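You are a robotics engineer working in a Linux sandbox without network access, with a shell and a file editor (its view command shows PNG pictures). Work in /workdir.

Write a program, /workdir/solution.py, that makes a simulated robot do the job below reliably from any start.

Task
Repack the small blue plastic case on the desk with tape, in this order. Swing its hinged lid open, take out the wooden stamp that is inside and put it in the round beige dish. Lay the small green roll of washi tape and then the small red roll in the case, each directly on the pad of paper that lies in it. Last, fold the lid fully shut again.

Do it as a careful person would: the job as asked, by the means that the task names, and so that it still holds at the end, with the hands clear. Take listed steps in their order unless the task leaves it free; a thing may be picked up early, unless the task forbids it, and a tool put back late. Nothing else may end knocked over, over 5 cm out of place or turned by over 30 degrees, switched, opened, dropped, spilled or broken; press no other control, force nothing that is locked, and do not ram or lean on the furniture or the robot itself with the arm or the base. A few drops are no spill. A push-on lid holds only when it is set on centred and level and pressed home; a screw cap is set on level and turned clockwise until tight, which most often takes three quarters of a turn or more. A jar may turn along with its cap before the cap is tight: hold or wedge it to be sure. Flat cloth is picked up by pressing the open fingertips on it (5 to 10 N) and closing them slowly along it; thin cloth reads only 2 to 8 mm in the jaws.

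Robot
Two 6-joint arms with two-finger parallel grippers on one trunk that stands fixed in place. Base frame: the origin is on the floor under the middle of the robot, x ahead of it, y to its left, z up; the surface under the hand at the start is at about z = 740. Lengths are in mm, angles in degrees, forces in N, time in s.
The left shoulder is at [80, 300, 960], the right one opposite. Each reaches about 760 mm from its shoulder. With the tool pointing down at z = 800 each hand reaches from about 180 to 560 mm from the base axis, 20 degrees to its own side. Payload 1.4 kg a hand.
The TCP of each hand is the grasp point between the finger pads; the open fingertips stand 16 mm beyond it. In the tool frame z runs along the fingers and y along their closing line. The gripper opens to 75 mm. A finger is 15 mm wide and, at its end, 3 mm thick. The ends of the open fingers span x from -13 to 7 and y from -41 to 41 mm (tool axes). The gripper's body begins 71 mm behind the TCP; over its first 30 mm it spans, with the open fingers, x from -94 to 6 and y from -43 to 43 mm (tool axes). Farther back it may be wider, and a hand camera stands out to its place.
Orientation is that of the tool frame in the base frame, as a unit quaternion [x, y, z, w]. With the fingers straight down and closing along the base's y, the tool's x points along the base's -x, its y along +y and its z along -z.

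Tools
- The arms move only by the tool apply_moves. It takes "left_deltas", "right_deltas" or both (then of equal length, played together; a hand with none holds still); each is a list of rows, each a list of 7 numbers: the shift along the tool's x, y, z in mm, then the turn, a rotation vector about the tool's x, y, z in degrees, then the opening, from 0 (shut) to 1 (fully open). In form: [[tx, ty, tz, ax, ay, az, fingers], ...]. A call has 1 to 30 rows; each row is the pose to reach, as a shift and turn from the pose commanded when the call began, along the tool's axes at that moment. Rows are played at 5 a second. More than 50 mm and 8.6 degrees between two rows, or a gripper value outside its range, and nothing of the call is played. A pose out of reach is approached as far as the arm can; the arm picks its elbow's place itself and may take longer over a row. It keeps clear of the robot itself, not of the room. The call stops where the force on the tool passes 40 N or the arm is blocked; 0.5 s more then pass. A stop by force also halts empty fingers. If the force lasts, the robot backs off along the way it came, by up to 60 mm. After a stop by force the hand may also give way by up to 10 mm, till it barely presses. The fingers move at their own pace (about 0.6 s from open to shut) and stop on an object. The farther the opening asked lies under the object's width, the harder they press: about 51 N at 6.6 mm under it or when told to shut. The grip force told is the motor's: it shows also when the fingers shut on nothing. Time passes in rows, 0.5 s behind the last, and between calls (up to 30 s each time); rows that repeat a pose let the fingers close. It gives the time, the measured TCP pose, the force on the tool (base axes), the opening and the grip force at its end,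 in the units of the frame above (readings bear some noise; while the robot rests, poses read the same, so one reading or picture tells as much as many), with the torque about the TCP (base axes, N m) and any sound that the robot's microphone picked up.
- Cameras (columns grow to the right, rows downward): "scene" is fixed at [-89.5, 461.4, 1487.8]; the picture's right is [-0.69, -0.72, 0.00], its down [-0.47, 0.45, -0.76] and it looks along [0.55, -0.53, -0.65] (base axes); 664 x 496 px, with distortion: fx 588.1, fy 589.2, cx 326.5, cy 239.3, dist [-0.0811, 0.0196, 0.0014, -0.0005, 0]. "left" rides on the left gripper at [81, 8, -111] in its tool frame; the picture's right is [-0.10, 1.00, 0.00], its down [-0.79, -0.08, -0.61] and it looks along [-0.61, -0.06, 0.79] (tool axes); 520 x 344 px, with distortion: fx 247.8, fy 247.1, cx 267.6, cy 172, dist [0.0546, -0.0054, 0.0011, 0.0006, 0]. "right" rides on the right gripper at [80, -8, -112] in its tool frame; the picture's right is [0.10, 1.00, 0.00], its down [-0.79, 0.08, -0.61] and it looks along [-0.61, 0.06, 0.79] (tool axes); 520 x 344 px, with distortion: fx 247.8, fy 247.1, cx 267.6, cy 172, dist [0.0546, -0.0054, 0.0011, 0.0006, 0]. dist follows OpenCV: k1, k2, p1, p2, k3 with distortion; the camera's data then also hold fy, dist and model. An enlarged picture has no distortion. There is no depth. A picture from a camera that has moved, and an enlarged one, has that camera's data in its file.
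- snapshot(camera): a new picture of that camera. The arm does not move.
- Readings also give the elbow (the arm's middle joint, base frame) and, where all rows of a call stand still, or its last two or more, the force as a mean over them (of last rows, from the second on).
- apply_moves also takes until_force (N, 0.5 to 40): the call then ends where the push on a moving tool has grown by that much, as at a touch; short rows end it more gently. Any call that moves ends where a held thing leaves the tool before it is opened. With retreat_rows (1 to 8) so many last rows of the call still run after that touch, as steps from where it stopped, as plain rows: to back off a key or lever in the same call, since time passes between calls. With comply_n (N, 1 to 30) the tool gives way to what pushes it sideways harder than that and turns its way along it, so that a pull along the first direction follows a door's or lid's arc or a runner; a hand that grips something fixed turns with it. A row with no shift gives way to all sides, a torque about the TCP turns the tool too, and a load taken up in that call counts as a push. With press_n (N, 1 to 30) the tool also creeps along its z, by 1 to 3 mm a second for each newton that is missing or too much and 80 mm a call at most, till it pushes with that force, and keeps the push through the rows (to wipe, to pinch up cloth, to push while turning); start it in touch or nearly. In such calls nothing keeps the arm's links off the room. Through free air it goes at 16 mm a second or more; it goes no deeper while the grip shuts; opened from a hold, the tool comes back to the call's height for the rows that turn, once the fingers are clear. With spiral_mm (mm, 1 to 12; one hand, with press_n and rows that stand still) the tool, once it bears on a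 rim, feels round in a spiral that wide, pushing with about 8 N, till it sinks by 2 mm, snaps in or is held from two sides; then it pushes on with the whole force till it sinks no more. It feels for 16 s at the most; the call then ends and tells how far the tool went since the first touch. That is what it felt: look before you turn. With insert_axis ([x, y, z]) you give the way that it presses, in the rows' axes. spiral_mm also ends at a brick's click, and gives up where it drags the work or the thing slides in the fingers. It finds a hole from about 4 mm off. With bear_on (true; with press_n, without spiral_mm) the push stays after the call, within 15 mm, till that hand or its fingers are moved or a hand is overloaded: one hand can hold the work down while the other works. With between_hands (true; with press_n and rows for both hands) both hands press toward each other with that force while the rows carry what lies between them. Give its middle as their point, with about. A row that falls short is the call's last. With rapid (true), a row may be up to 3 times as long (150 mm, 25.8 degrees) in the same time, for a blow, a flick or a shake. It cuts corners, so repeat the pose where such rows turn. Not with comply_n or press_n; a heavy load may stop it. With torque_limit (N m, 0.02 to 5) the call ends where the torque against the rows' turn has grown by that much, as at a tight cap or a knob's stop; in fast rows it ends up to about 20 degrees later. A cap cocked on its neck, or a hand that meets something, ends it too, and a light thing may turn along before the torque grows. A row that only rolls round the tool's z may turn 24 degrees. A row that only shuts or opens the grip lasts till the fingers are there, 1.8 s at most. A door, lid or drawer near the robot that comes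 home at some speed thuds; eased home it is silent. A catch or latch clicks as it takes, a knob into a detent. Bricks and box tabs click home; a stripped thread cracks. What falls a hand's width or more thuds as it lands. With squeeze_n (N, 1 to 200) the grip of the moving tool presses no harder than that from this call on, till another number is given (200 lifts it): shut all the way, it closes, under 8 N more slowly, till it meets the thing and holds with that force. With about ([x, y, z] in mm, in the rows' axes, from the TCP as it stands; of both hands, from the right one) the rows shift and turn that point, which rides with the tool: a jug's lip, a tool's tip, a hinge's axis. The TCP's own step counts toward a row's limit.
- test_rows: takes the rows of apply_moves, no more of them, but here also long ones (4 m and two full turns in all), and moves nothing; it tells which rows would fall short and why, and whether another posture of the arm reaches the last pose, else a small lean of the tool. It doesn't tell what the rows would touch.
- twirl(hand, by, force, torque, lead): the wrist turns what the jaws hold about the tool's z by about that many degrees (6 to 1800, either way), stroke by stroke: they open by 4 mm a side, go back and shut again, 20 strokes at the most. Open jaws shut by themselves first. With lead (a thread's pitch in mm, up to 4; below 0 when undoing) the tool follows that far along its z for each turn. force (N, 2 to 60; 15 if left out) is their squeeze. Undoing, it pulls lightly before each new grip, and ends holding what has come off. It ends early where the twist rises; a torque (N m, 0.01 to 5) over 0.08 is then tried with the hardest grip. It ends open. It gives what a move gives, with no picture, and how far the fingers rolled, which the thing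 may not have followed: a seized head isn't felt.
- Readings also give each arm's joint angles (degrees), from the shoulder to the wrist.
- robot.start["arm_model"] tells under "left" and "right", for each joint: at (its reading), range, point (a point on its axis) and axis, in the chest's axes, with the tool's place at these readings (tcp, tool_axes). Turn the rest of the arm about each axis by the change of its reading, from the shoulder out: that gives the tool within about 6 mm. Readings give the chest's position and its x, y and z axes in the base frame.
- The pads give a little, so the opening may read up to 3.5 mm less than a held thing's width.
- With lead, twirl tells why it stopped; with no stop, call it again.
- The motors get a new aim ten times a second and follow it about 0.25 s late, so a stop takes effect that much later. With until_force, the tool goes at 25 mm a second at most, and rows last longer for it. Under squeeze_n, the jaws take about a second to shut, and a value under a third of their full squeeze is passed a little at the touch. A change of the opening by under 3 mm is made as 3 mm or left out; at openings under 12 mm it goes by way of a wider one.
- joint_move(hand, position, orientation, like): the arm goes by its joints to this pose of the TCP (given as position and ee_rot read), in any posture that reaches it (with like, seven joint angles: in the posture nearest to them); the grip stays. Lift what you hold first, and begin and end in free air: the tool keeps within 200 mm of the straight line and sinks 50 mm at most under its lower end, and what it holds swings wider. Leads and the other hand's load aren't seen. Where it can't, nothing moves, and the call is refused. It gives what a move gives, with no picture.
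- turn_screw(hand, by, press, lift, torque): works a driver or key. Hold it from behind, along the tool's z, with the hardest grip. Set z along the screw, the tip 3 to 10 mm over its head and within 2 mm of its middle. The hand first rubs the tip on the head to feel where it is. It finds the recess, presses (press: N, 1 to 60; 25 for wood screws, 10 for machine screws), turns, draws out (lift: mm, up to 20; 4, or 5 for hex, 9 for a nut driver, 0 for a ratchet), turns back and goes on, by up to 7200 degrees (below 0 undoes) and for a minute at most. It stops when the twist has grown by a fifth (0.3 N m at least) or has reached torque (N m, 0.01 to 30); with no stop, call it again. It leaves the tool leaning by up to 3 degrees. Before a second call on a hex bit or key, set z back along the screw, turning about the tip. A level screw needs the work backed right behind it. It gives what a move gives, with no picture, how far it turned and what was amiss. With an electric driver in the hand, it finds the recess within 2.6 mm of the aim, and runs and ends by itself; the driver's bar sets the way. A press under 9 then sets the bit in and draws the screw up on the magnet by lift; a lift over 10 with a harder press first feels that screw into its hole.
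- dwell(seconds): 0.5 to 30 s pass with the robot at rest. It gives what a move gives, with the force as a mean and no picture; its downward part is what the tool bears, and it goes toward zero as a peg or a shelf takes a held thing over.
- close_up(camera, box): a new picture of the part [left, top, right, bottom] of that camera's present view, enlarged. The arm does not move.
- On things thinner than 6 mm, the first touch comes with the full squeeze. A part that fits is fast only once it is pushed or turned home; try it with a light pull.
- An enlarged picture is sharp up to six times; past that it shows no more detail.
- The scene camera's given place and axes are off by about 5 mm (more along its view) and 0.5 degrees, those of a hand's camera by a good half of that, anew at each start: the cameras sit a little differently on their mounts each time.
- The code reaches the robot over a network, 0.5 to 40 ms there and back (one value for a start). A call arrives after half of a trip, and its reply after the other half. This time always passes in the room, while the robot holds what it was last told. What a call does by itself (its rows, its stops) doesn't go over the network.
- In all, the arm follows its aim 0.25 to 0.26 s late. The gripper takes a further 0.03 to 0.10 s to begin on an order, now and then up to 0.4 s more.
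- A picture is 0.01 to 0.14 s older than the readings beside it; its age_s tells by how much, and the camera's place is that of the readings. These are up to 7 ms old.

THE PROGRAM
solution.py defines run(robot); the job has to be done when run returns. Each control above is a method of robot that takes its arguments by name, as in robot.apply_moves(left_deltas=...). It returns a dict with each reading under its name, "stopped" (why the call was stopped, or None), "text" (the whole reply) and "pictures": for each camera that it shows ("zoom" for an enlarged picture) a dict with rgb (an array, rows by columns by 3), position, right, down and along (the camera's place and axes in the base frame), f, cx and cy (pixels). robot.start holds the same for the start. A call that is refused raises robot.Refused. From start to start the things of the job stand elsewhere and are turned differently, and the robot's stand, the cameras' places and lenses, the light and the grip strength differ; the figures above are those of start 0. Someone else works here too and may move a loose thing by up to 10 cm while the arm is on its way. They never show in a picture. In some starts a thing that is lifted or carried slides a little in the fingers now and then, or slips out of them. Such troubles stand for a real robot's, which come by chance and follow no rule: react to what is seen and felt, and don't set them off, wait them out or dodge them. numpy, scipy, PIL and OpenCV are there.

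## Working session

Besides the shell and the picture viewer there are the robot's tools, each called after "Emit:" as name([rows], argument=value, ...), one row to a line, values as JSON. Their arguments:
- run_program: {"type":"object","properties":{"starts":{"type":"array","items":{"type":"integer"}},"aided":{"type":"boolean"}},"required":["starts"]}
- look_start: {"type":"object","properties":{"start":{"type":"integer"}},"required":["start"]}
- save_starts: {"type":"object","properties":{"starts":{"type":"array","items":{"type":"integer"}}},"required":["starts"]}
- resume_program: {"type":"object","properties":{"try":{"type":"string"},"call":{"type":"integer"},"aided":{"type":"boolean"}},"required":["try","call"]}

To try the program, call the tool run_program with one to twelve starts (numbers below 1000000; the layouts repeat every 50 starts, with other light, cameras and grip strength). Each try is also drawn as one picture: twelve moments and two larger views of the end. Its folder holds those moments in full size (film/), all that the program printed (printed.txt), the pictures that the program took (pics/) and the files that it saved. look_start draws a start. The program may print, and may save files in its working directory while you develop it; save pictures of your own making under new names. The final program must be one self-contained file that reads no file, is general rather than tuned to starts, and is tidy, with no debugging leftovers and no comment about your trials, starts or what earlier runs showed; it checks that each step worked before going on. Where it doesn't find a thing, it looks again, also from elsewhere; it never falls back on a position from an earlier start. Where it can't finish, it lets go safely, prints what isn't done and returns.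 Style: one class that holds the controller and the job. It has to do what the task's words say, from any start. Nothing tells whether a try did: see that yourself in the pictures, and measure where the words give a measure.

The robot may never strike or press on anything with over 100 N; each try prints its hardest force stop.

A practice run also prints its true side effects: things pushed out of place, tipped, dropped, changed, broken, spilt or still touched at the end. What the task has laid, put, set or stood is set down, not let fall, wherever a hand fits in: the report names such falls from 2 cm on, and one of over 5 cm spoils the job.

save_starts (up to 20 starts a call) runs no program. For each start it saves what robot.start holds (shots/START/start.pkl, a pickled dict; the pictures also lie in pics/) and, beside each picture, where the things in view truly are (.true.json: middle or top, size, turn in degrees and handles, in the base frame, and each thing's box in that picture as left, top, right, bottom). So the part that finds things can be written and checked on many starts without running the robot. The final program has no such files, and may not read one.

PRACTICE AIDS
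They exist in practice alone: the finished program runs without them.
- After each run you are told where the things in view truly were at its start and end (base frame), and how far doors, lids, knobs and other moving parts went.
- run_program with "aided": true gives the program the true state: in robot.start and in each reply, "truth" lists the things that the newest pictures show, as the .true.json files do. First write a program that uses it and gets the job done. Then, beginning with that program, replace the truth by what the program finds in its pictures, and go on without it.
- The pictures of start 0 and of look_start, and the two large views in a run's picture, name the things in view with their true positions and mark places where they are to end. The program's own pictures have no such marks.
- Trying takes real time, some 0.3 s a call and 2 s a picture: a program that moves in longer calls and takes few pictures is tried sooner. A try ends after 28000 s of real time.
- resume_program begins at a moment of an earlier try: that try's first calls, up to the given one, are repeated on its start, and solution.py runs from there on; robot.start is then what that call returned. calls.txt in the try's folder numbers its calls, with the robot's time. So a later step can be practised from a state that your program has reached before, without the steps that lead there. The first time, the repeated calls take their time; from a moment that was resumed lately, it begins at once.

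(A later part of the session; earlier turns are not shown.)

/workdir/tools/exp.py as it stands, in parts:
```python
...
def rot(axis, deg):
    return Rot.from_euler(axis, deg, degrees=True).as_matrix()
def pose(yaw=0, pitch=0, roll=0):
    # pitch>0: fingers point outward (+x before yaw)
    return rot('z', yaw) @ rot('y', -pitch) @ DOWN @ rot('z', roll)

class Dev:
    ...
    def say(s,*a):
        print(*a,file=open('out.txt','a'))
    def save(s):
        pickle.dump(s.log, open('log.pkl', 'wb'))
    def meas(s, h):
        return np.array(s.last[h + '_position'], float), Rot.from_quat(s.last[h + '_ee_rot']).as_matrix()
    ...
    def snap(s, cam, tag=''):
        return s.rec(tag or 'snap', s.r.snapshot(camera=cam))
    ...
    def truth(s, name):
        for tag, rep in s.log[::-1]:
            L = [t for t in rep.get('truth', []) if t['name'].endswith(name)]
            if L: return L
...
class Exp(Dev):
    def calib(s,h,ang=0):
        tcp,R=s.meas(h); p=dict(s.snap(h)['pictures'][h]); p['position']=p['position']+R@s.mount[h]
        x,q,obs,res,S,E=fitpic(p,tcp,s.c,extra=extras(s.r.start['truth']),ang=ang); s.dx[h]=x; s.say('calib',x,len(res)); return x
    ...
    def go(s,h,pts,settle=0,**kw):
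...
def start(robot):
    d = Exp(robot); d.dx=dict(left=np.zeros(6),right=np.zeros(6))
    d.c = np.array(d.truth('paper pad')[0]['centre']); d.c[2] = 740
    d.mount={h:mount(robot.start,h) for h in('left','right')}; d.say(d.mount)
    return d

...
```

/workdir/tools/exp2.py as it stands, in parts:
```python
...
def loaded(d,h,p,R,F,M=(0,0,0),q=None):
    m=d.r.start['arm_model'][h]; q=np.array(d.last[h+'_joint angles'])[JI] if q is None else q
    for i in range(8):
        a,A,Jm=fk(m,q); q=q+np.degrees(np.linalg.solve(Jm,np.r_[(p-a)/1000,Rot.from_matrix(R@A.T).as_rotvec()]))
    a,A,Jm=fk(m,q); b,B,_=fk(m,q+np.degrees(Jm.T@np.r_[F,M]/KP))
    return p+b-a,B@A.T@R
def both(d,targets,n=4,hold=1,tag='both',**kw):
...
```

```bash
cd /workdir; cat runs/017_start7/out.txt | grep -E '^P|^     [lr]|STOP|calib' | cut -c1-70 | sed 's/lid .*//; s/M \[.*//' | awk '/^P/{printf "\n%s %s",$1,$2; next}{printf " |%s",$0}' | tr -s ' '
```

```text
 |calib [-3. -6.6 3.6 -0.5 -0.5 1. ] 177 |calib [-3.1 -3.5 1.4 -1. -0.6 0.2] 110 |calib [-4.3 6.4 3.4 1.7 0.9 0. ] 198 |calib [-2.4 6.3 -1.7 1.2 0.5 -1. ] 111
P4 D0 | l [-0.7 97.8 54.5] F [-0.9, 3.2, -0.2] | r [ -1.4 -95.2 57.5] F [0.2, -2.8, -1.2] 
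P8 D0 | l [-0.9 96.5 55.1] F [0.7, 7.3, 0.1] | r [ -1.7 -93.9 58.1] F [4.0, -6.3, -3.1] 
P12 D0 | l [-2. 95.2 55.4] F [-1.7, 10.6, 0.0] | r [ -2. -92.5 58.5] F [0.4, -11.0, -1.8] 
P12 D2 | l [-2.3 95.2 54.8] F [-1.0, 10.4, 1.4] | r [ -2.3 -92.7 58.1] F [1.8, -10.7, 0.7] 
P12 D4 | l [-7.1 95.5 49.4] F [0.0, 10.5, 2.3] | r [ -2.7 -92.9 57.6] F [1.2, -10.4, 2.0] 
P12 D6 | l [-14.4 95.2 42.6] F [1.0, 8.2, 1.1] | r [-12.9 -94. 50.2] F [0.0, -9.5, 1.9] 
P12 D8 | l [-20. 95.6 36.1] F [0.7, 7.5, 1.1] | r [-24.7 -94.4 42.4] F [-0.5, -8.8, 2.3] 
P12 D10 | l [-25.1 96.6 29.5] F [-0.9, 7.3, 1.7] | r [-38.7 -94. 32.3] F [-1.0, -7.2, 0.6] 
P12 D12 | l [-30.6 98.3 23.5] F [1.8, 6.9, 0.9] | r [-41.2 -92.8 31.5] F [1.2, -7.3, 3.0] 
P12 D14 | l [-36.7 99.8 16.8] F [1.4, 5.8, 1.9] | r [-45.5 -91.4 28. ] F [1.2, -6.8, 4.2] 
P12 D16 | l [-38.5 100. 16.4] F [-0.4, 6.4, 3.0] | r [-48.3 -91.8 26.3] F [0.7, -6.4, 5.9] 
P6 D6 | l [-25.7 100.3 26. ] F [-0.5, 2.9, -2.4] | r [-40.6 -93. 30. ] F [-0.2, -1.7, -3.9] 
P0 D0 | l [ -4.9 101.8 46.4] F [2.7, -0.2, -1.5] | r [ -8.2 -96.6 52.6] F [-1.1, 1.2, -2.4] |STOPPED None ['left hand out of reach, approached as far as the arm ca |STOPPED None ['left hand out of reach, approached as far as the arm ca
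P4 D0 | l [ 0.3 97.3 62.5] F [0.5, 2.8, -1.3] | r [ -0.7 -98.6 54.4] F [-0.3, -4.6, -0.5] 
P8 D0 | l [ 0.3 96.1 62.9] F [0.8, 6.1, -0.1] | r [ -0.6 -97.4 54.5] F [2.2, -7.3, 0.1] 
P12 D0 | l [-0.5 95. 63.5] F [2.0, 10.3, -1.8] | r [ -1.7 -96.4 54.6] F [0.8, -10.8, -0.3] 
P12 D2 | l [-3.3 95.4 61.3] F [0.2, 9.9, 0.3] | r [ -2. -96.6 54.1] F [0.7, -10.1, 1.7] 
P12 D4 | l [-10.7 95.1 55. ] F [-0.5, 9.5, 1.0] | r [ -6.1 -96.6 49.4] F [1.7, -9.8, 0.9] 
P12 D6 | l [-25.7 96.1 43.6] F [-0.7, 8.2, 3.8] | r [ -9.7 -95.7 44.6] F [-2.3, -8.9, 1.2] 
P12 D8 | l [-31.4 96.7 36.9] F [-1.7, 6.8, 1.9] | r [-14. -95. 38.1] F [-1.9, -8.4, 2.1] 
P12 D10 | l [-39.7 96.5 29.4] F [-0.4, 6.4, 1.3] | r [-18. -95. 33.2] F [0.8, -7.1, 2.1] 
P12 D12 | l [-49.5 97.3 21.7] F [-0.2, 5.3, 2.4] | r [-22.9 -94.3 27.7] F [0.9, -4.5, 2.1] 
P12 D14 | l [-55.5 97.9 15.1] F [0.2, 3.7, 3.0] | r [-29.8 -94.5 20.8] F [-0.1, -4.2, 2.1] 
P12 D16 | l [-56. 98.2 14.7] F [-2.3, 2.2, 2.9] | r [-33.7 -95. 18.6] F [-2.7, -4.3, 2.7] 
P6 D6 | l [-31. 100.1 30.1] F [2.5, 1.4, -3.3] | r [-19.1 -95.6 31. ] F [0.4, -0.6, -1.3] 
P0 D0 | l [ -7.4 101.9 51.6] F [-0.1, 0.5, -2.0] | r [ -1.5 -99.2 48.3] F [6.6, -0.4, -3.0] |STOPPED None ['left hand out of reach, approached as far as the arm ca
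```

```bash
cd /workdir; cat tools/exp.py tools/exp2.py > solution.py; cat >> solution.py <<'E'

def run(robot):
    d = start(robot)
    d.go('left',[([-115,50,130],pose(-15,25))],hold=2); d.calib('left')
    d.go('left',[([-115,110,90],pose(-45,40))],hold=2); d.calib('left')
    Rl=pose(-85,45)
    d.go('left',[([-50,125,80],Rl,0)],hold=2)
    d.go('right',[([-115,-50,130],pose(15,25))],hold=2); d.calib('right')
    d.go('right',[([-115,-80,90],pose(30,40))],hold=2); d.calib('right')
    for yaw,pitch,lean in ((28,46,10),(22,46,0),(35,48,0),(45,50,0),(22,42,22)):
        Rr=rot('x',lean)@pose(yaw,pitch); c=Rr@[-5,-37.5,16]
        d.snap('scene'); d.c=np.array(d.truth('case lid')[0]['pivot'])-[72,0,57]
        d.go('right',[(np.array([-85,-100,50])-c,Rr,1)],hold=1)
        d.go('right',[(np.array([-58,-92,44])-c,Rr,1)],hold=1,settle=1)
        d.go('right',[(np.array([-56,-83,44])-c,Rr,1)],hold=2,settle=1)
        d.go('left',[(np.array([-55,84,35])-16*Rl[:,2],Rl,0)],hold=2,settle=1)
        L0,R0=d.meas('left'),d.meas('right'); d.say('P',yaw,pitch,lean)
        for P,D in ((4,0),(9,2),(10,4),(10,6),(10,8),(10,10),(10,12),(10,14),(10,16),(5,5),(0,0)):
            Fr=np.array([0,P,-D]); Fl=np.array([0,-P,0])
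            r=both(d,dict(left=(*loaded(d,'left',*L0,Fl,np.cross(.016*L0[1][:,2],Fl)),0),right=(*loaded(d,'right',*R0,Fr,np.cross(c/1000,Fr)),1)),n=3,hold=1,tag=f'P{P} D{D}')
            if r['stopped']: return d.save()
            if D==4: d.snap('right')
        d.go('left',[(np.array([-55,100,45])-16*Rl[:,2],Rl,0)],hold=1)
        d.go('right',[(np.array([-85,-100,50])-c,Rr,1)],hold=1)
    d.save()
E
cat > tools/show.sh <<'E'
grep -E '^P|^     [lr]|STOP' $1/out.txt | cut -c1-90 | sed 's/lid \([-0-9.]*\) .*/\1/; s/M \[.*//' | awk '/^P/{printf "\n%s",$0; next}{printf " |%s",$0}' | tr -s ' '
E
```

```text
(no output)
```

Emit:
run_program(starts=[7], aided=true)

```text
start 7: the program ran to its end; ended at 134 s after 119 calls; force stops 0; side effects: project case was pushed out of place; picture: runs/018_start7/film.png
truly, at the start (base frame, mm): autumn leaves project case lid middle [459.0, -30.0, 798.0], turned to -0.0 degrees (shut 0.0, open 170.0); rubber stamp middle [460.0, -30.0, 771.0], turned -180.0 degrees; sorting dish middle [366.0, 309.0, 758.0], turned -75.0 degrees; washi tape middle [420.0, -322.0, 747.0], turned -137.0 degrees; paper pad middle [460.0, -30.0, 750.0], turned -90.0 degrees; washi tape middle [562.0, -321.0, 747.0], turned 113.0 degrees; sequin packet middle [536.0, 385.0, 875.0], turned 179.0 degrees; sequin packet middle [532.0, 387.0, 846.0], turned 180.0 degrees; sequin packet middle [536.0, 386.0, 817.0], turned 178.0 degrees; sequin packet middle [531.0, 393.0, 788.0], turned -179.0 degrees; basket middle [535.0, 390.0, 802.0], turned -90.0 degrees; class card middle [400.0, -430.0, 741.0], turned -180.0 degrees; sequin packet middle [532.0, 389.0, 759.0], turned -178.0 degrees; stapler arm middle [635.0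, 239.0, 781.0], turned to -0.0 degrees (shut 0.0, open 9.0); stapler middle [635.0, 240.0, 756.0], turned -100.0 degrees; gel pen middle [655.0, -209.0, 979.0], turned -31.0 degrees
truly, at the end (base frame, mm): autumn leaves project case lid middle [520.0, -149.0, 798.0], turned to -0.0 degrees (shut 0.0, open 170.0); rubber stamp middle [516.0, -142.0, 771.0], turned 169.0 degrees; sorting dish middle [366.0, 309.0, 758.0], turned -75.0 degrees; washi tape middle [420.0, -322.0, 747.0], turned -137.0 degrees; paper pad middle [516.0, -142.0, 750.0], turned -101.0 degrees; washi tape middle [562.0, -321.0, 747.0], turned 113.0 degrees; project case middle [521.0, -149.0, 768.0], turned -100.0 degrees; class card middle [400.0, -430.0, 741.0], turned -180.0 degrees; clips carton middle [660.0, 100.0, 785.0], turned -90.0 degrees; coloured pencil middle [646.0, 98.0, 910.0], turned -117.0 degrees; pen cup middle [660.0, 105.0, 890.0], turned 180.0 degrees; coloured pencil middle [658.0, 90.0, 910.0], turned -56.0 degrees; coloured pencil middle [648.0, 114.0, 910.0], turned -176.0 degrees; coloured pencil middle [672.0, 96.0, 910.0], turned 4.0 degrees; gem box middle [665.0, -65.0, 982.0], turned -90.0 degrees; coloured pencil middle [662.0, 120.0, 910.0], turned 124.0 degrees
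truly, parts that move: autumn leaves project case lid turns from 0 (shut) to 170 (open) degrees: -0 at the start, -0 to -0 on the way, -0 at the end; stapler arm turns from 0 (shut) to 9 (open) degrees: -0 at the start, -0 to -0 on the way, -0 at the end
```

```bash
cd /workdir; sh tools/show.sh runs/018_start7 | sed 's/| l [^|]*//'
```

```text
P 28 46 10
P4 D0 20.5 None -0.0 | r [-88.3 -57.2 56.1] F [0.1, -3.4, 0.5] 
P9 D2 21.9 None -0.0 | r [-89.1 -55.9 56.2] F [1.5, -7.4, 1.6] 
P10 D4 23.2 None -0.0 | r [-89.6 -55.8 55.8] F [0.1, -9.1, 3.3] 
P10 D6 24.6 None -0.0 | r [-90. -55.7 55.2] F [-1.3, -10.4, 5.2] 
P10 D8 26.0 None -0.0 | r [-91.9 -56.4 52.7] F [0.7, -8.3, 5.1] 
P10 D10 27.3 None -0.0 | r [-108.5 -59.4 39.2] F [1.7, -7.1, 5.9] 
P10 D12 28.7 None 0.0 | r [-135.4 -52.5 26.7] F [-0.5, -3.2, 3.4] 
P10 D14 30.0 None -0.0 | r [-136.3 -52.2 26.5] F [-1.2, -3.3, 4.5] 
P10 D16 31.4 None -0.0 | r [-136.7 -52.4 26.1] F [1.1, -2.6, 7.0] 
P5 D5 32.8 None 0.0 | r [-118.9 -48.7 36.9] F [-0.2, 0.5, -2.1] 
P0 D0 34.1 None -0.0 | r [-97. -60.3 46.3] F [-1.7, 1.2, -2.7] 
P 22 46 0
P4 D0 44.9 None -0.0 | r [-85.7 -52.5 50.4] F [0.1, -3.6, 0.0] 
P9 D2 46.2 None -0.0 | r [-86.3 -51.3 50.3] F [0.9, -7.8, 2.0] 
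P10 D4 47.6 None -0.0 | r [-86.7 -51. 50. ] F [-0.3, -10.1, 4.0] 
P10 D6 49.0 None -0.0 | r [-87.2 -51.1 49.7] F [0.0, -8.3, 4.1] 
P10 D8 50.4 None -0.0 | r [-88. -51.2 48.4] F [-1.1, -9.3, 5.4] 
P10 D10 51.7 None -0.0 | r [-100.9 -53.4 37.1] F [0.8, -7.3, 3.8] 
P10 D12 53.1 None -0.0 | r [-128.8 -53. 21.7] F [0.9, -6.2, 3.5] 
P10 D14 54.4 None -0.0 | r [-132.1 -52.8 19.9] F [0.0, -6.5, 7.1] 
P10 D16 55.8 None -0.0 | r [-132.5 -52.8 19.6] F [-0.8, -7.4, 8.7] 
P5 D5 57.1 None -0.0 | r [-125.6 -54.8 22.3] F [-1.6, -2.4, -2.8] 
P0 D0 58.5 None -0.0 | r [-93.4 -56. 42.2] F [-0.3, 0.8, -1.8] 
P 35 48 0
P4 D0 69.3 None -0.0 | r [-92.2 -58.7 50.9] F [0.1, -4.6, -0.9] 
P9 D2 70.6 None -0.0 | r [-93.1 -57.4 50.8] F [0.8, -8.7, 0.9] 
P10 D4 72.0 None -0.0 | r [-93.8 -57.2 50.3] F [0.9, -9.0, 4.1] 
P10 D6 73.4 None -0.0 | r [-94.2 -57.4 49.9] F [-0.9, -8.6, 5.1] 
P10 D8 74.7 None -0.0 | r [-99.3 -58.6 45.6] F [0.6, -7.8, 5.8] 
P10 D10 76.1 None -0.0 | r [-122.6 -60. 30.7] F [-1.0, -8.5, 5.2] 
P10 D12 77.5 None -0.0 | r [-140. -56.7 21.3] F [-1.7, -6.5, 5.6] 
P10 D14 78.8 None -0.0 | r [-140.4 -56.9 21. ] F [-0.5, -7.1, 7.5] 
P10 D16 80.2 None -0.0 | r [-140.7 -56.9 21. ] F [0.3, -7.0, 8.1] 
P5 D5 81.5 None -0.0 | r [-137.5 -58.1 22.3] F [-2.4, -3.3, -1.8] 
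P0 D0 82.9 None -0.0 | r [-101.7 -61.1 41.2] F [-1.4, 0.7, -0.7] 
P 45 50 0
P4 D0 93.6 None -0.0 | r [-95.3 -53.3 56.1] F [1.9, -1.9, 0.3] 
P9 D2 95.0 None 0.0 | r [-109.8 -40.2 54.9] F [-0.7, -2.9, 0.6] 
P10 D4 96.3 None 0.0 | r [-120.7 -38.2 47.6] F [-1.1, -3.1, 1.3] 
P10 D6 97.7 None -0.0 | r [-131.6 -33.5 43.1] F [1.9, -2.1, 1.0] 
P10 D8 99.1 None -0.0 | r [-142.7 -33.6 37. ] F [-0.7, -1.0, 1.3] 
P10 D10 100.5 None -0.0 | r [-154.2 -35.5 29.1] F [0.8, -0.5, 1.8] 
P10 D12 101.8 None -0.0 | r [-159.1 -36.4 26.9] F [0.9, -0.2, 3.5] 
P10 D14 103.2 None -0.0 | r [-159.4 -36.8 26.6] F [-0.3, 0.2, 5.5] 
P10 D16 104.5 None -0.0 | r [-160. -37.2 26.1] F [0.3, 0.2, 6.3] 
P5 D5 105.9 None -0.0 | r [-127.7 -48.4 34.9] F [3.3, -0.9, -3.3] 
P0 D0 107.2 None -0.0 | r [-98.1 -65.9 46.8] F [-0.1, 1.1, -2.4] 
P 22 42 22
P4 D0 118.6 None -0.0 | r [-88. -45. 68.3] F [1.1, -1.1, -0.1] 
P9 D2 120.0 None 0.0 | r [-103.6 -32.8 65.4] F [-1.4, -2.6, 0.5] 
P10 D4 121.4 None -0.0 | r [-115.6 -23.9 61.1] F [-1.3, -1.0, 1.9] 
P10 D6 122.8 None -0.0 | r [-125.4 -23.3 54. ] F [-1.1, -0.3, 1.5] 
P10 D8 124.2 None -0.0 | r [-134.5 -24. 47.4] F [-1.0, -0.8, 1.6] 
P10 D10 125.5 None -0.0 | r [-145. -25.5 40.3] F [1.1, -1.3, 1.7] 
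P10 D12 126.9 None -0.0 | r [-149.5 -26.1 36.5] F [-0.9, 0.0, 2.4] 
P10 D14 128.2 None -0.0 | r [-149.9 -25.8 36.2] F [0.9, 1.1, 3.2] 
P10 D16 129.6 None -0.0 | r [-150. -26.3 35.7] F [2.4, 0.1, 5.4] 
P5 D5 131.0 None -0.0 | r [-121.5 -39.2 43.1] F [-0.9, -0.3, -3.0] 
P0 D0 132.3 None -0.0 | r [-89.2 -56.4 58.5] F [-0.2, 2.3, -2.1] 
```

```bash
cd /workdir; ls; ls tools runs; cat tools/exp.py
```

```text
pics
runs
shots
solution.py
start0
tools
view
runs:
003_start9
004_start9
005_start9
006_start0
006_start21
006_start4
007_start0
008_start3
009_start3
010_start3
011_start3
012_start19
013_start19
014_start3
015_start3
016_start3
017_start7
018_start7

tools:
base.py
bundle1.py
exp.py
exp2.py
fing.py
fingfit.py
fit1.py
geo.py
kin.py
mont.py
sheet.py
show.sh
stiff.py
summ.py
import numpy as np, pickle, cv2
from scipy.spatial.transform import Rotation as Rot

DOWN = np.diag([-1.0, 1.0, -1.0])
def rot(axis, deg):
    return Rot.from_euler(axis, deg, degrees=True).as_matrix()
def pose(yaw=0, pitch=0, roll=0):
    # pitch>0: fingers point outward (+x before yaw)
    return rot('z', yaw) @ rot('y', -pitch) @ DOWN @ rot('z', roll)

class Dev:
    def __init__(s, robot):
        s.r = robot; s.last = robot.start; s.log = []
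        s.cmd = {h: s.meas(h) for h in ('left', 'right')}
        s.grip = {h: min(1.0, s.last[h + '_width'] / 75) for h in ('left', 'right')}
        s.rec('start', robot.start)
    def rec(s, tag, rep):
        s.log.append((tag, {k: v for k, v in rep.items()}))
        if 'left_position' in rep: s.last = rep
        return rep
    def say(s,*a):
        print(*a,file=open('out.txt','a'))
    def save(s):
        pickle.dump(s.log, open('log.pkl', 'wb'))
    def meas(s, h):
        return np.array(s.last[h + '_position'], float), Rot.from_quat(s.last[h + '_ee_rot']).as_matrix()
    def path(s, h, pts, step=35, turn=7, hold=0, tag='', **kw):
        p0, R0 = s.cmd[h]; rows = []; p, R, g = p0, R0, s.grip[h]; poses = []
        for q in pts:
            p1 = np.array(q[0], float); R1 = q[1] if len(q) > 1 and q[1] is not None else R; g1 = q[2] if len(q) > 2 else g
            rv = Rot.from_matrix(R.T @ R1).as_rotvec()
            n = max(1, int(np.ceil(np.linalg.norm(p1 - p) / step)), int(np.ceil(np.degrees(np.linalg.norm(rv)) / turn)))
            for i in range(1, n + 1):
                poses.append((p + (p1 - p) * i / n, R @ Rot.from_rotvec(rv * i / n).as_matrix(), g1))
            p, R, g = p1, R1, g1
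        poses += [poses[-1]] * hold
        for i in range(0, len(poses), 30):
            p0, R0 = s.cmd[h]
            rows = [[*map(float, R0.T @ (p - p0)), *map(float, Rot.from_matrix(R0.T @ R).as_rotvec(degrees=True)), float(g)] for p, R, g in poses[i:i + 30]]
            rep = s.rec(tag or 'move', s.r.apply_moves(**{h + '_deltas': rows}, **kw))
            s.cmd[h] = poses[i:i + 30][-1][:2]; s.grip[h] = poses[i:i + 30][-1][2]
            s.log[-1][1]['cmd'] = dict(s.cmd)
            short=[l for l in rep['text'].split('\n') if 'out of reach' in l]
            if rep['stopped'] or short:
                s.say('STOPPED', rep['stopped'], short); s.cmd[h] = s.meas(h); break
        mp, mR = s.meas(h)
        s.say(tag, h[0], rep['t'], 'cmd', p.round(0), 'err', (mp - p).round(1), 'F', rep[h + '_force'], 'w', rep[h + '_width'], rep[h + '_grip_force'], s.lid(), *s.sound(rep))
        return rep
    def sound(s, rep):
        return [l for l in rep['text'].split('\n') if not l.split(':')[0].startswith(('left', 'right', 'chest', 't'))]
    def lid(s):
        for t in s.last.get('truth', []):
            if t['name'].endswith('case lid'): return f"lid {t['now']} {t['pivot']} {t['axis']}"
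    def snap(s, cam, tag=''):
        return s.rec(tag or 'snap', s.r.snapshot(camera=cam))
    def zoom(s, cam, box, tag=''):
        return s.rec(tag or 'zoom', s.r.close_up(camera=cam, box=[int(b) for b in box]))
    def truth(s, name):
        for tag, rep in s.log[::-1]:
            L = [t for t in rep.get('truth', []) if t['name'].endswith(name)]
            if L: return L
import numpy as np, cv2, pickle
from scipy.spatial.transform import Rotation as Rot
np.set_printoptions(precision=1,suppress=True,linewidth=200)
def K(p): return np.array([[p['f'],0,p['cx']],[0,p.get('fy',p['f']),p['cy']],[0,0,1.]])
def D(p): return np.array(p.get('dist',np.zeros(5)),float)
def Rc(p): return Rot.from_matrix(np.array([p['right'],p['down'],p['along']]).T).as_matrix()
def rays(p,uv):
    n=cv2.undistortPoints(np.array(uv,float).reshape(-1,1,2),K(p),D(p)).reshape(-1,2)
    return np.c_[n,np.ones(len(n))]@Rc(p).T
def onz(p,uv,z):
    r=rays(p,uv); return p['position']+r*((z-p['position'][2])/r[:,2])[:,None]
def onx(p,uv,x):
    r=rays(p,uv); return p['position']+r*((x-p['position'][0])/r[:,0])[:,None]
def proj(p,X):
    c=(np.array(X,float).reshape(-1,3)-p['position'])@Rc(p)
    return cv2.projectPoints(c,np.zeros(3),np.zeros(3),K(p),D(p))[0].reshape(-1,2)
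def pics(run):
    L=pickle.load(open(f'runs/{run}/log.pkl','rb'))
    return L
def pnp(p,X,uv):
    R=Rc(p).T; rv=cv2.Rodrigues(R)[0]; tv=(-R@p['position']).reshape(3,1)
    ok,rv,tv=cv2.solvePnP(np.array(X,float),np.array(uv,float),K(p),D(p),rv.copy(),tv.copy(),True)
    R=cv2.Rodrigues(rv)[0]; q=dict(p); q['position']=(-R.T@tv).ravel(); q['right'],q['down'],q['along']=R
    return q
from scipy.optimize import least_squares
from scipy.ndimage import map_coordinates, gaussian_filter
def rrect(a,b,r,z,n=5):
    P=[]
    for sx,sy,t0 in((1,1,0),(-1,1,90),(-1,-1,180),(1,-1,270)):
        for t in np.radians(np.linspace(t0,t0+90,n)): P.append([sx*(a-r)+r*np.cos(t),sy*(b-r)+r*np.sin(t),z])
    return np.array(P)
def rect(x0,x1,y0,y1,z): return np.array([[x0,y0,z],[x1,y0,z],[x1,y1,z],[x0,y1,z]],float)
def circ(r,z,n=32):
    t=np.linspace(0,2*np.pi,n,endpoint=False); return np.c_[r*np.cos(t),r*np.sin(t),np.full(n,z)]
M0=dict(la=69.5,lb=79.5,lz0=56,lz1=59,ta=70,tb=79.7,ba=69.6,bb=79.7,r=11.5,bz=0.,labx=-70.1,labw=45.8,lz_lo=15.4,lz_hi=36.5)
def case_parts(m,ang=0):
    lid=np.vstack([rect(-m['la'],m['la'],-m['lb'],m['lb'],z) for z in(m['lz0'],m['lz1'])])
    lid=(lid-[72,0,57])@Rot.from_euler('y',ang,degrees=True).as_matrix().T+[72,0,57]
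    body=np.vstack([rrect(m['ta'],m['tb'],m['r'],56),rrect(m['ba'],m['bb'],m['r'],m['bz'])])
    lab=np.array([[m['labx'],s*m['labw'],z] for s,z in((-1,m['lz_lo']),(1,m['lz_lo']),(1,m['lz_hi']),(-1,m['lz_hi']))])
    return [lid,body,lab]
def pj(p,X):
    c=(X-p['position'])@p['R']; z=np.maximum(c[:,2],5); x,y=c[:,0]/z,c[:,1]/z; k1,k2,p1,p2,_=D(p); r=np.minimum(x*x+y*y,3); g=1+k1*r+k2*r*r
    return np.c_[p['f']*(x*g+2*p1*x*y+p2*(r+2*x*x))+p['cx'],p.get('fy',p['f'])*(y*g+p1*(r+2*y*y)+2*p2*x*y)+p['cy']]
def outline(p,parts,k,others,step=4):
    X=parts[k]; c=(X-p['position'])@p['R']
    if c[:,2].min()<10: return None
    n=(c[:,:2]/c[:,2:]*p['f']).astype(np.float32); idx=cv2.convexHull(n,returnPoints=False).ravel()
    I,Jj,T=[],[],[]
    for i,j in zip(idx,np.roll(idx,-1)):
        L=np.linalg.norm(n[i]-n[j]); m=int(L/step+0.7)
        for t in (np.arange(m)+.5)/max(m,1):
            if L>20 and min(t,1-t)*L<3: continue
            I.append(i);Jj.append(j);T.append(t)
    I,Jj,T=np.array(I,int),np.array(Jj,int),np.array(T)
    if len(T)==0: return None
    S=X[I]*(1-T[:,None])+X[Jj]*T[:,None]; u=pj(p,S); d=pj(p,S+(X[Jj]-X[I])*.01)-u
    nn=np.c_[d[:,1],-d[:,0]]; nn/=np.linalg.norm(nn,axis=1)[:,None]+1e-12
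    keep=np.ones(len(u),bool); cs=(S-p['position'])@p['R']; ns=cs[:,:2]/cs[:,2:]*p['f']
    for o in others:
        c=(parts[o]-p['position'])@p['R']; h=cv2.convexHull((c[:,:2]/np.maximum(c[:,2:],5)*p['f']).astype(np.float32))
        keep&=np.array([cv2.pointPolygonTest(h,(float(a),float(b)),True)<(-0.0 if o>k else -1.5)+(1.0 if o>k else 0) for a,b in ns])
    return I[keep],Jj[keep],T[keep],u[keep],nn[keep]
def search(F,V,u,n,w,thr,dark):
    s=np.arange(-w-2,w+2.1,.5); P=u[:,None]+n[:,None]*s[None,:,None]; H,W=F.shape
    f=map_coordinates(F,[P[...,1],P[...,0]],order=1,mode='nearest'); g=f[:,:-4]-f[:,4:]; ss=s[2:-2]
    k=np.argmax(g*np.exp(-.5*(ss/w)**2),1).clip(1,g.shape[1]-2); r=np.arange(len(k)); a,b,c=g[r,k-1],g[r,k],g[r,k+1]
    off=ss[k]+.25*np.clip((a-c)/(a-2*b+c-1e-9),-2,2); q=u+n*off[:,None]
    o=q+3*n; v=map_coordinates(V,[o[:,1],o[:,0]],order=1,mode='nearest')
    ok=(b>thr)&(q[:,0]>3)&(q[:,0]<W-4)&(q[:,1]>3)&(q[:,1]<H-4)&(v>dark)
    return q,ok
def feats(p):
    im=gaussian_filter(p['rgb'].astype(np.float32),(.7,.7,0)); V=im.max(2)
    flat=im.reshape(-1,3); sat=(flat.max(1)-flat.min(1))/(flat.max(1)+1); sel=(flat.max(1)>120)&(sat<.25)&(flat.max(1)<250)
    w=np.median(flat[sel],0); im=im/w
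    R,G,B=im[...,0],im[...,1],im[...,2]
    return dict(blue=B-R,red=R-G,green=G-(R+B)/2,dish=R-B),im.mean(2)
def moved(p,tcp,x):
    r=Rot.from_rotvec(np.radians(x[3:6])).as_matrix(); q=dict(p); q['R']=r@p['R']; q['position']=tcp+x[:3]+r@(p['position']-tcp); return q
def fitpic(p,tcp,c,m=M0,extra=(),ang=0):
    p=dict(p); p['R']=Rc(p); F,V=feats(p); x=np.zeros(6)
    parts=[a+c for a in case_parts(m,ang)]+[e[1] for e in extra]
    spec=[(0,[1],F['blue']),(1,[0],F['blue']),(2,[],-F['blue'])]+[(3+i,[0,1],F[e[0]]) for i,e in enumerate(extra)]
    for w in (25,18,10,6,3,2):
        q=moved(p,tcp,x); obs=[]
        for k,oth,f in spec:
            if k==2 and (w>6 or q['position'][0]>c[0]-130): continue
            o=outline(q,parts,k,oth)
            if o is None or len(o[0])==0: continue
            I,J,T,u,n=o; e,ok=search(f,V,u,n,w,.06,.5); obs.append((k,I[ok],J[ok],T[ok],e[ok],n[ok]))
        S=np.vstack([parts[k][I]*(1-T[:,None])+parts[k][J]*T[:,None] for k,I,J,T,e,n in obs]); E=np.vstack([o[4] for o in obs]); N=np.vstack([o[5] for o in obs])
        x=least_squares(lambda x:np.r_[((pj(moved(p,tcp,x),S)-E)*N).sum(1),x[:3]/10*w/2,x[3:]/4*w/2],x,loss='cauchy',f_scale=w/4).x
    q=moved(p,tcp,x); res=((pj(q,S)-E)*N).sum(1)
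    return x,q,obs,res,S,E
def draw(p,q,S,E,sc=2):
    im=cv2.resize(p['rgb'][:,:,::-1],None,fx=sc,fy=sc,interpolation=cv2.INTER_CUBIC)
    for a in E: cv2.circle(im,tuple(((a+.5)*sc).astype(int)),2,(0,255,255),-1)
    for a in pj(q,S): cv2.circle(im,tuple(((a+.5)*sc).astype(int)),1,(0,0,255),-1)
    return im
def extras(T):
    ex=[]
    for t in T:
        c=np.array([*t['centre'][:2],740.])
        if t['name']=='washi tape':
            for col in('red','green'): ex.append((col,np.vstack([circ(24,0),circ(24,15)])+c))
    return ex

class Exp(Dev):
    def calib(s,h,ang=0):
        tcp,R=s.meas(h); p=dict(s.snap(h)['pictures'][h]); p['position']=p['position']+R@s.mount[h]
        x,q,obs,res,S,E=fitpic(p,tcp,s.c,extra=extras(s.r.start['truth']),ang=ang); s.dx[h]=x; s.say('calib',x,len(res)); return x
    def read(s,h,p,R):
        return s.c+p-s.dx[h][:3], Rot.from_rotvec(-np.radians(s.dx[h][3:])).as_matrix()@R
    def go(s,h,pts,settle=0,**kw):
        P=[(*s.read(h,np.array(q[0],float),q[1]),*q[2:]) for q in pts]
        kw.setdefault('hold',1)
        r=s.path(h,P,**kw)
        for i in range(settle):
            e=P[-1][0]-s.meas(h)[0]
            if np.linalg.norm(e)<1.5: break
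            r=s.path(h,[(s.cmd[h][0]+e,s.cmd[h][1])],hold=1,tag='settle')
        s.say('      at',(s.meas(h)[0]+s.dx[h][:3]-s.c).round(1),'want',np.round(pts[-1][0],1))
        return r
def onlid(a,r,n=0):
    a=np.radians(a); return np.array([72-r*np.cos(a)+n*np.sin(a),0,57+r*np.sin(a)+n*np.cos(a)])

def turned(a,p,R):
    r=rot('y',a); return r@(np.array(p,float)-[72,0,57])+[72,0,57], r@R
def start(robot):
    d = Exp(robot); d.dx=dict(left=np.zeros(6),right=np.zeros(6))
    d.c = np.array(d.truth('paper pad')[0]['centre']); d.c[2] = 740
    d.mount={h:mount(robot.start,h) for h in('left','right')}; d.say(d.mount)
    return d

def mount(d,h):
    p=dict(d['pictures'][h]); R=Rot.from_quat(d[h+'_ee_rot']).as_matrix(); t=np.array(d[h+'_position'])
    p['R']=R.T@Rc(p); p['position']=R.T@(p['position']-t); F=-gaussian_filter(p['rgb'].astype(np.float32).max(2),.7)/255
    S=[];Dn=[];G=[]
    for sg in(1,-1):
        P=np.array([[6.3,5.2,0],[5.9,2.7,16],[5.9,0,16],[-5.3,0,16],[-22.3,0,-4]]); P[:,1]=sg*(P[:,1]+d[h+'_width']/2)
        for i,n in enumerate((8,2,5,10)):
            for t in np.linspace(.15,.85,n) if n>2 else (.35,.65): S.append(P[i]*(1-t)+P[i+1]*t); Dn.append(P[i+1]-P[i]); G.append(-sg)
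    S,Dn,G=map(np.array,(S,Dn,G)); x=np.zeros(3)
    for w in(16,12,8,4,2):
        u=pj(p,S-x); dd=pj(p,S-x+.01*Dn)-u; n=np.c_[dd[:,1],-dd[:,0]]*G[:,None]; n/=np.linalg.norm(n,axis=1)[:,None]
        e,ok=search(F,np.ones_like(F),u,n,w,.08,0)
        x=least_squares(lambda x:np.r_[((pj(p,S-x)-e)*n).sum(1)[ok],x*w/16],x,loss='cauchy',f_scale=w/4).x
    return x
```

```bash
cd /workdir; cat tools/exp2.py; echo ------; sed -n '/^def run/,$p' solution.py; cat tools/kin.py; cat tools/show.sh
```

```text
JI=[0,1,3,4,5,6]
KP=np.array([80,80,80,10,10,10.])
def fk(m,q):
    R=np.eye(3); t=np.zeros(3); P=[];A=[]
    for j,a in zip(JI,q):
        ax=np.array(m['axis'][j]); ax=ax/np.linalg.norm(ax); p=np.array(m['point'][j])
        P.append(R@p+t); A.append(R@ax)
        r=Rot.from_rotvec(ax*np.radians(a-m['at'][j])).as_matrix(); t=R@(p-r@p)+t; R=R@r
    T=Rot.from_matrix(np.array(m['tool_axes']).T).as_matrix(); p=R@np.array(m['tcp'])+t
    A=np.array(A); Jm=np.r_[np.cross(A,p-np.array(P)).T/1000,A.T]
    return p+[0,0,960],R@T,Jm
def loaded(d,h,p,R,F,M=(0,0,0),q=None):
    m=d.r.start['arm_model'][h]; q=np.array(d.last[h+'_joint angles'])[JI] if q is None else q
    for i in range(8):
        a,A,Jm=fk(m,q); q=q+np.degrees(np.linalg.solve(Jm,np.r_[(p-a)/1000,Rot.from_matrix(R@A.T).as_rotvec()]))
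    a,A,Jm=fk(m,q); b,B,_=fk(m,q+np.degrees(Jm.T@np.r_[F,M]/KP))
    return p+b-a,B@A.T@R
def both(d,targets,n=4,hold=1,tag='both',**kw):
    args={}
    for h,(p,R,g) in targets.items():
        p0,R0=d.cmd[h]; rv=Rot.from_matrix(R0.T@R).as_rotvec(degrees=True); t=R0.T@(p-p0)
        args[h+'_deltas']=[[*map(float,t*k/n),*map(float,rv*k/n),float(g)] for k in list(range(1,n+1))+[n]*hold]
    rep=d.rec(tag,d.r.apply_moves(**args,**kw))
    for h,(p,R,g) in targets.items(): d.cmd[h]=(p,R); d.grip[h]=g
    d.log[-1][1]['cmd']=dict(d.cmd)
    d.say(tag,rep['t'],rep['stopped'],d.lid(),*d.sound(rep))
    for h in targets:
        d.say('    ',h[0],(d.meas(h)[0]+d.dx[h][:3]-d.c).round(1),'F',rep[h+'_force'],'M',rep[h+'_moment'],'w',rep[h+'_width'],'cmd-meas',(d.cmd[h][0]-d.meas(h)[0]).round(0),Rot.from_matrix(d.cmd[h][1]@d.meas(h)[1].T).as_rotvec(degrees=True).round(1))
    return rep
------
def run(robot):
    d = start(robot)
    d.go('left',[([-115,50,130],pose(-15,25))],hold=2); d.calib('left')
    d.go('left',[([-115,110,90],pose(-45,40))],hold=2); d.calib('left')
    Rl=pose(-85,45)
    d.go('left',[([-50,125,80],Rl,0)],hold=2)
    d.go('right',[([-115,-50,130],pose(15,25))],hold=2); d.calib('right')
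    d.go('right',[([-115,-80,90],pose(30,40))],hold=2); d.calib('right')
    for yaw,pitch,lean in ((28,46,10),(22,46,0),(35,48,0),(45,50,0),(22,42,22)):
        Rr=rot('x',lean)@pose(yaw,pitch); c=Rr@[-5,-37.5,16]
        d.snap('scene'); d.c=np.array(d.truth('case lid')[0]['pivot'])-[72,0,57]
        d.go('right',[(np.array([-85,-100,50])-c,Rr,1)],hold=1)
        d.go('right',[(np.array([-58,-92,44])-c,Rr,1)],hold=1,settle=1)
        d.go('right',[(np.array([-56,-83,44])-c,Rr,1)],hold=2,settle=1)
        d.go('left',[(np.array([-55,84,35])-16*Rl[:,2],Rl,0)],hold=2,settle=1)
        L0,R0=d.meas('left'),d.meas('right'); d.say('P',yaw,pitch,lean)
        for P,D in ((4,0),(9,2),(10,4),(10,6),(10,8),(10,10),(10,12),(10,14),(10,16),(5,5),(0,0)):
            Fr=np.array([0,P,-D]); Fl=np.array([0,-P,0])
            r=both(d,dict(left=(*loaded(d,'left',*L0,Fl,np.cross(.016*L0[1][:,2],Fl)),0),right=(*loaded(d,'right',*R0,Fr,np.cross(c/1000,Fr)),1)),n=3,hold=1,tag=f'P{P} D{D}')
            if r['stopped']: return d.save()
            if D==4: d.snap('right')
        d.go('left',[(np.array([-55,100,45])-16*Rl[:,2],Rl,0)],hold=1)
        d.go('right',[(np.array([-85,-100,50])-c,Rr,1)],hold=1)
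    d.save()
import numpy as np, pickle
from scipy.spatial.transform import Rotation as Rot
from scipy.optimize import least_squares
np.set_printoptions(precision=1,suppress=True,linewidth=200)
M=pickle.load(open('/workdir/shots/0/start.pkl','rb'))['arm_model']
J=[0,1,3,4,5,6]
DOWN = np.diag([-1.0, 1.0, -1.0])
def rot(a,d): return Rot.from_euler(a,d,degrees=True).as_matrix()
def pose(yaw=0,pitch=0,roll=0): return rot('z',yaw)@rot('y',-pitch)@DOWN@rot('z',roll)
def fk(h,q,m=None,pts=False):
    m=m or M[h]; R=np.eye(3); t=np.zeros(3); P=[]
    for j,a in zip(J,q):
        ax=np.array(m['axis'][j]); ax=ax/np.linalg.norm(ax); p=np.array(m['point'][j])
        P.append(R@p+t+[0,0,960])
        r=Rot.from_rotvec(ax*np.radians(a-m['at'][j])).as_matrix()
        t=R@(p-r@p)+t; R=R@r
    T=Rot.from_matrix(np.array(m['tool_axes']).T).as_matrix()
    if pts: return np.array(P)
    return R@np.array(m['tcp'])+t+[0,0,960],R@T
def ik(h,p,R,q0=None):
    m=M[h]; lo,hi=np.array([m['range'][j] for j in J]).T
    q0=np.array([m['at'][j] for j in J]) if q0 is None else np.clip(q0,lo+.1,hi-.1)
    def f(q):
        a,B=fk(h,q); return np.r_[a-p,200*Rot.from_matrix(B@R.T).as_rotvec()]
    s=least_squares(f,q0,bounds=(lo,hi))
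    return s.x,np.linalg.norm(s.fun)
grep -E '^P|^     [lr]|STOP' $1/out.txt | cut -c1-90 | sed 's/lid \([-0-9.]*\) .*/\1/; s/M \[.*//' | awk '/^P/{printf "\n%s",$0; next}{printf " |%s",$0}' | tr -s ' '
```

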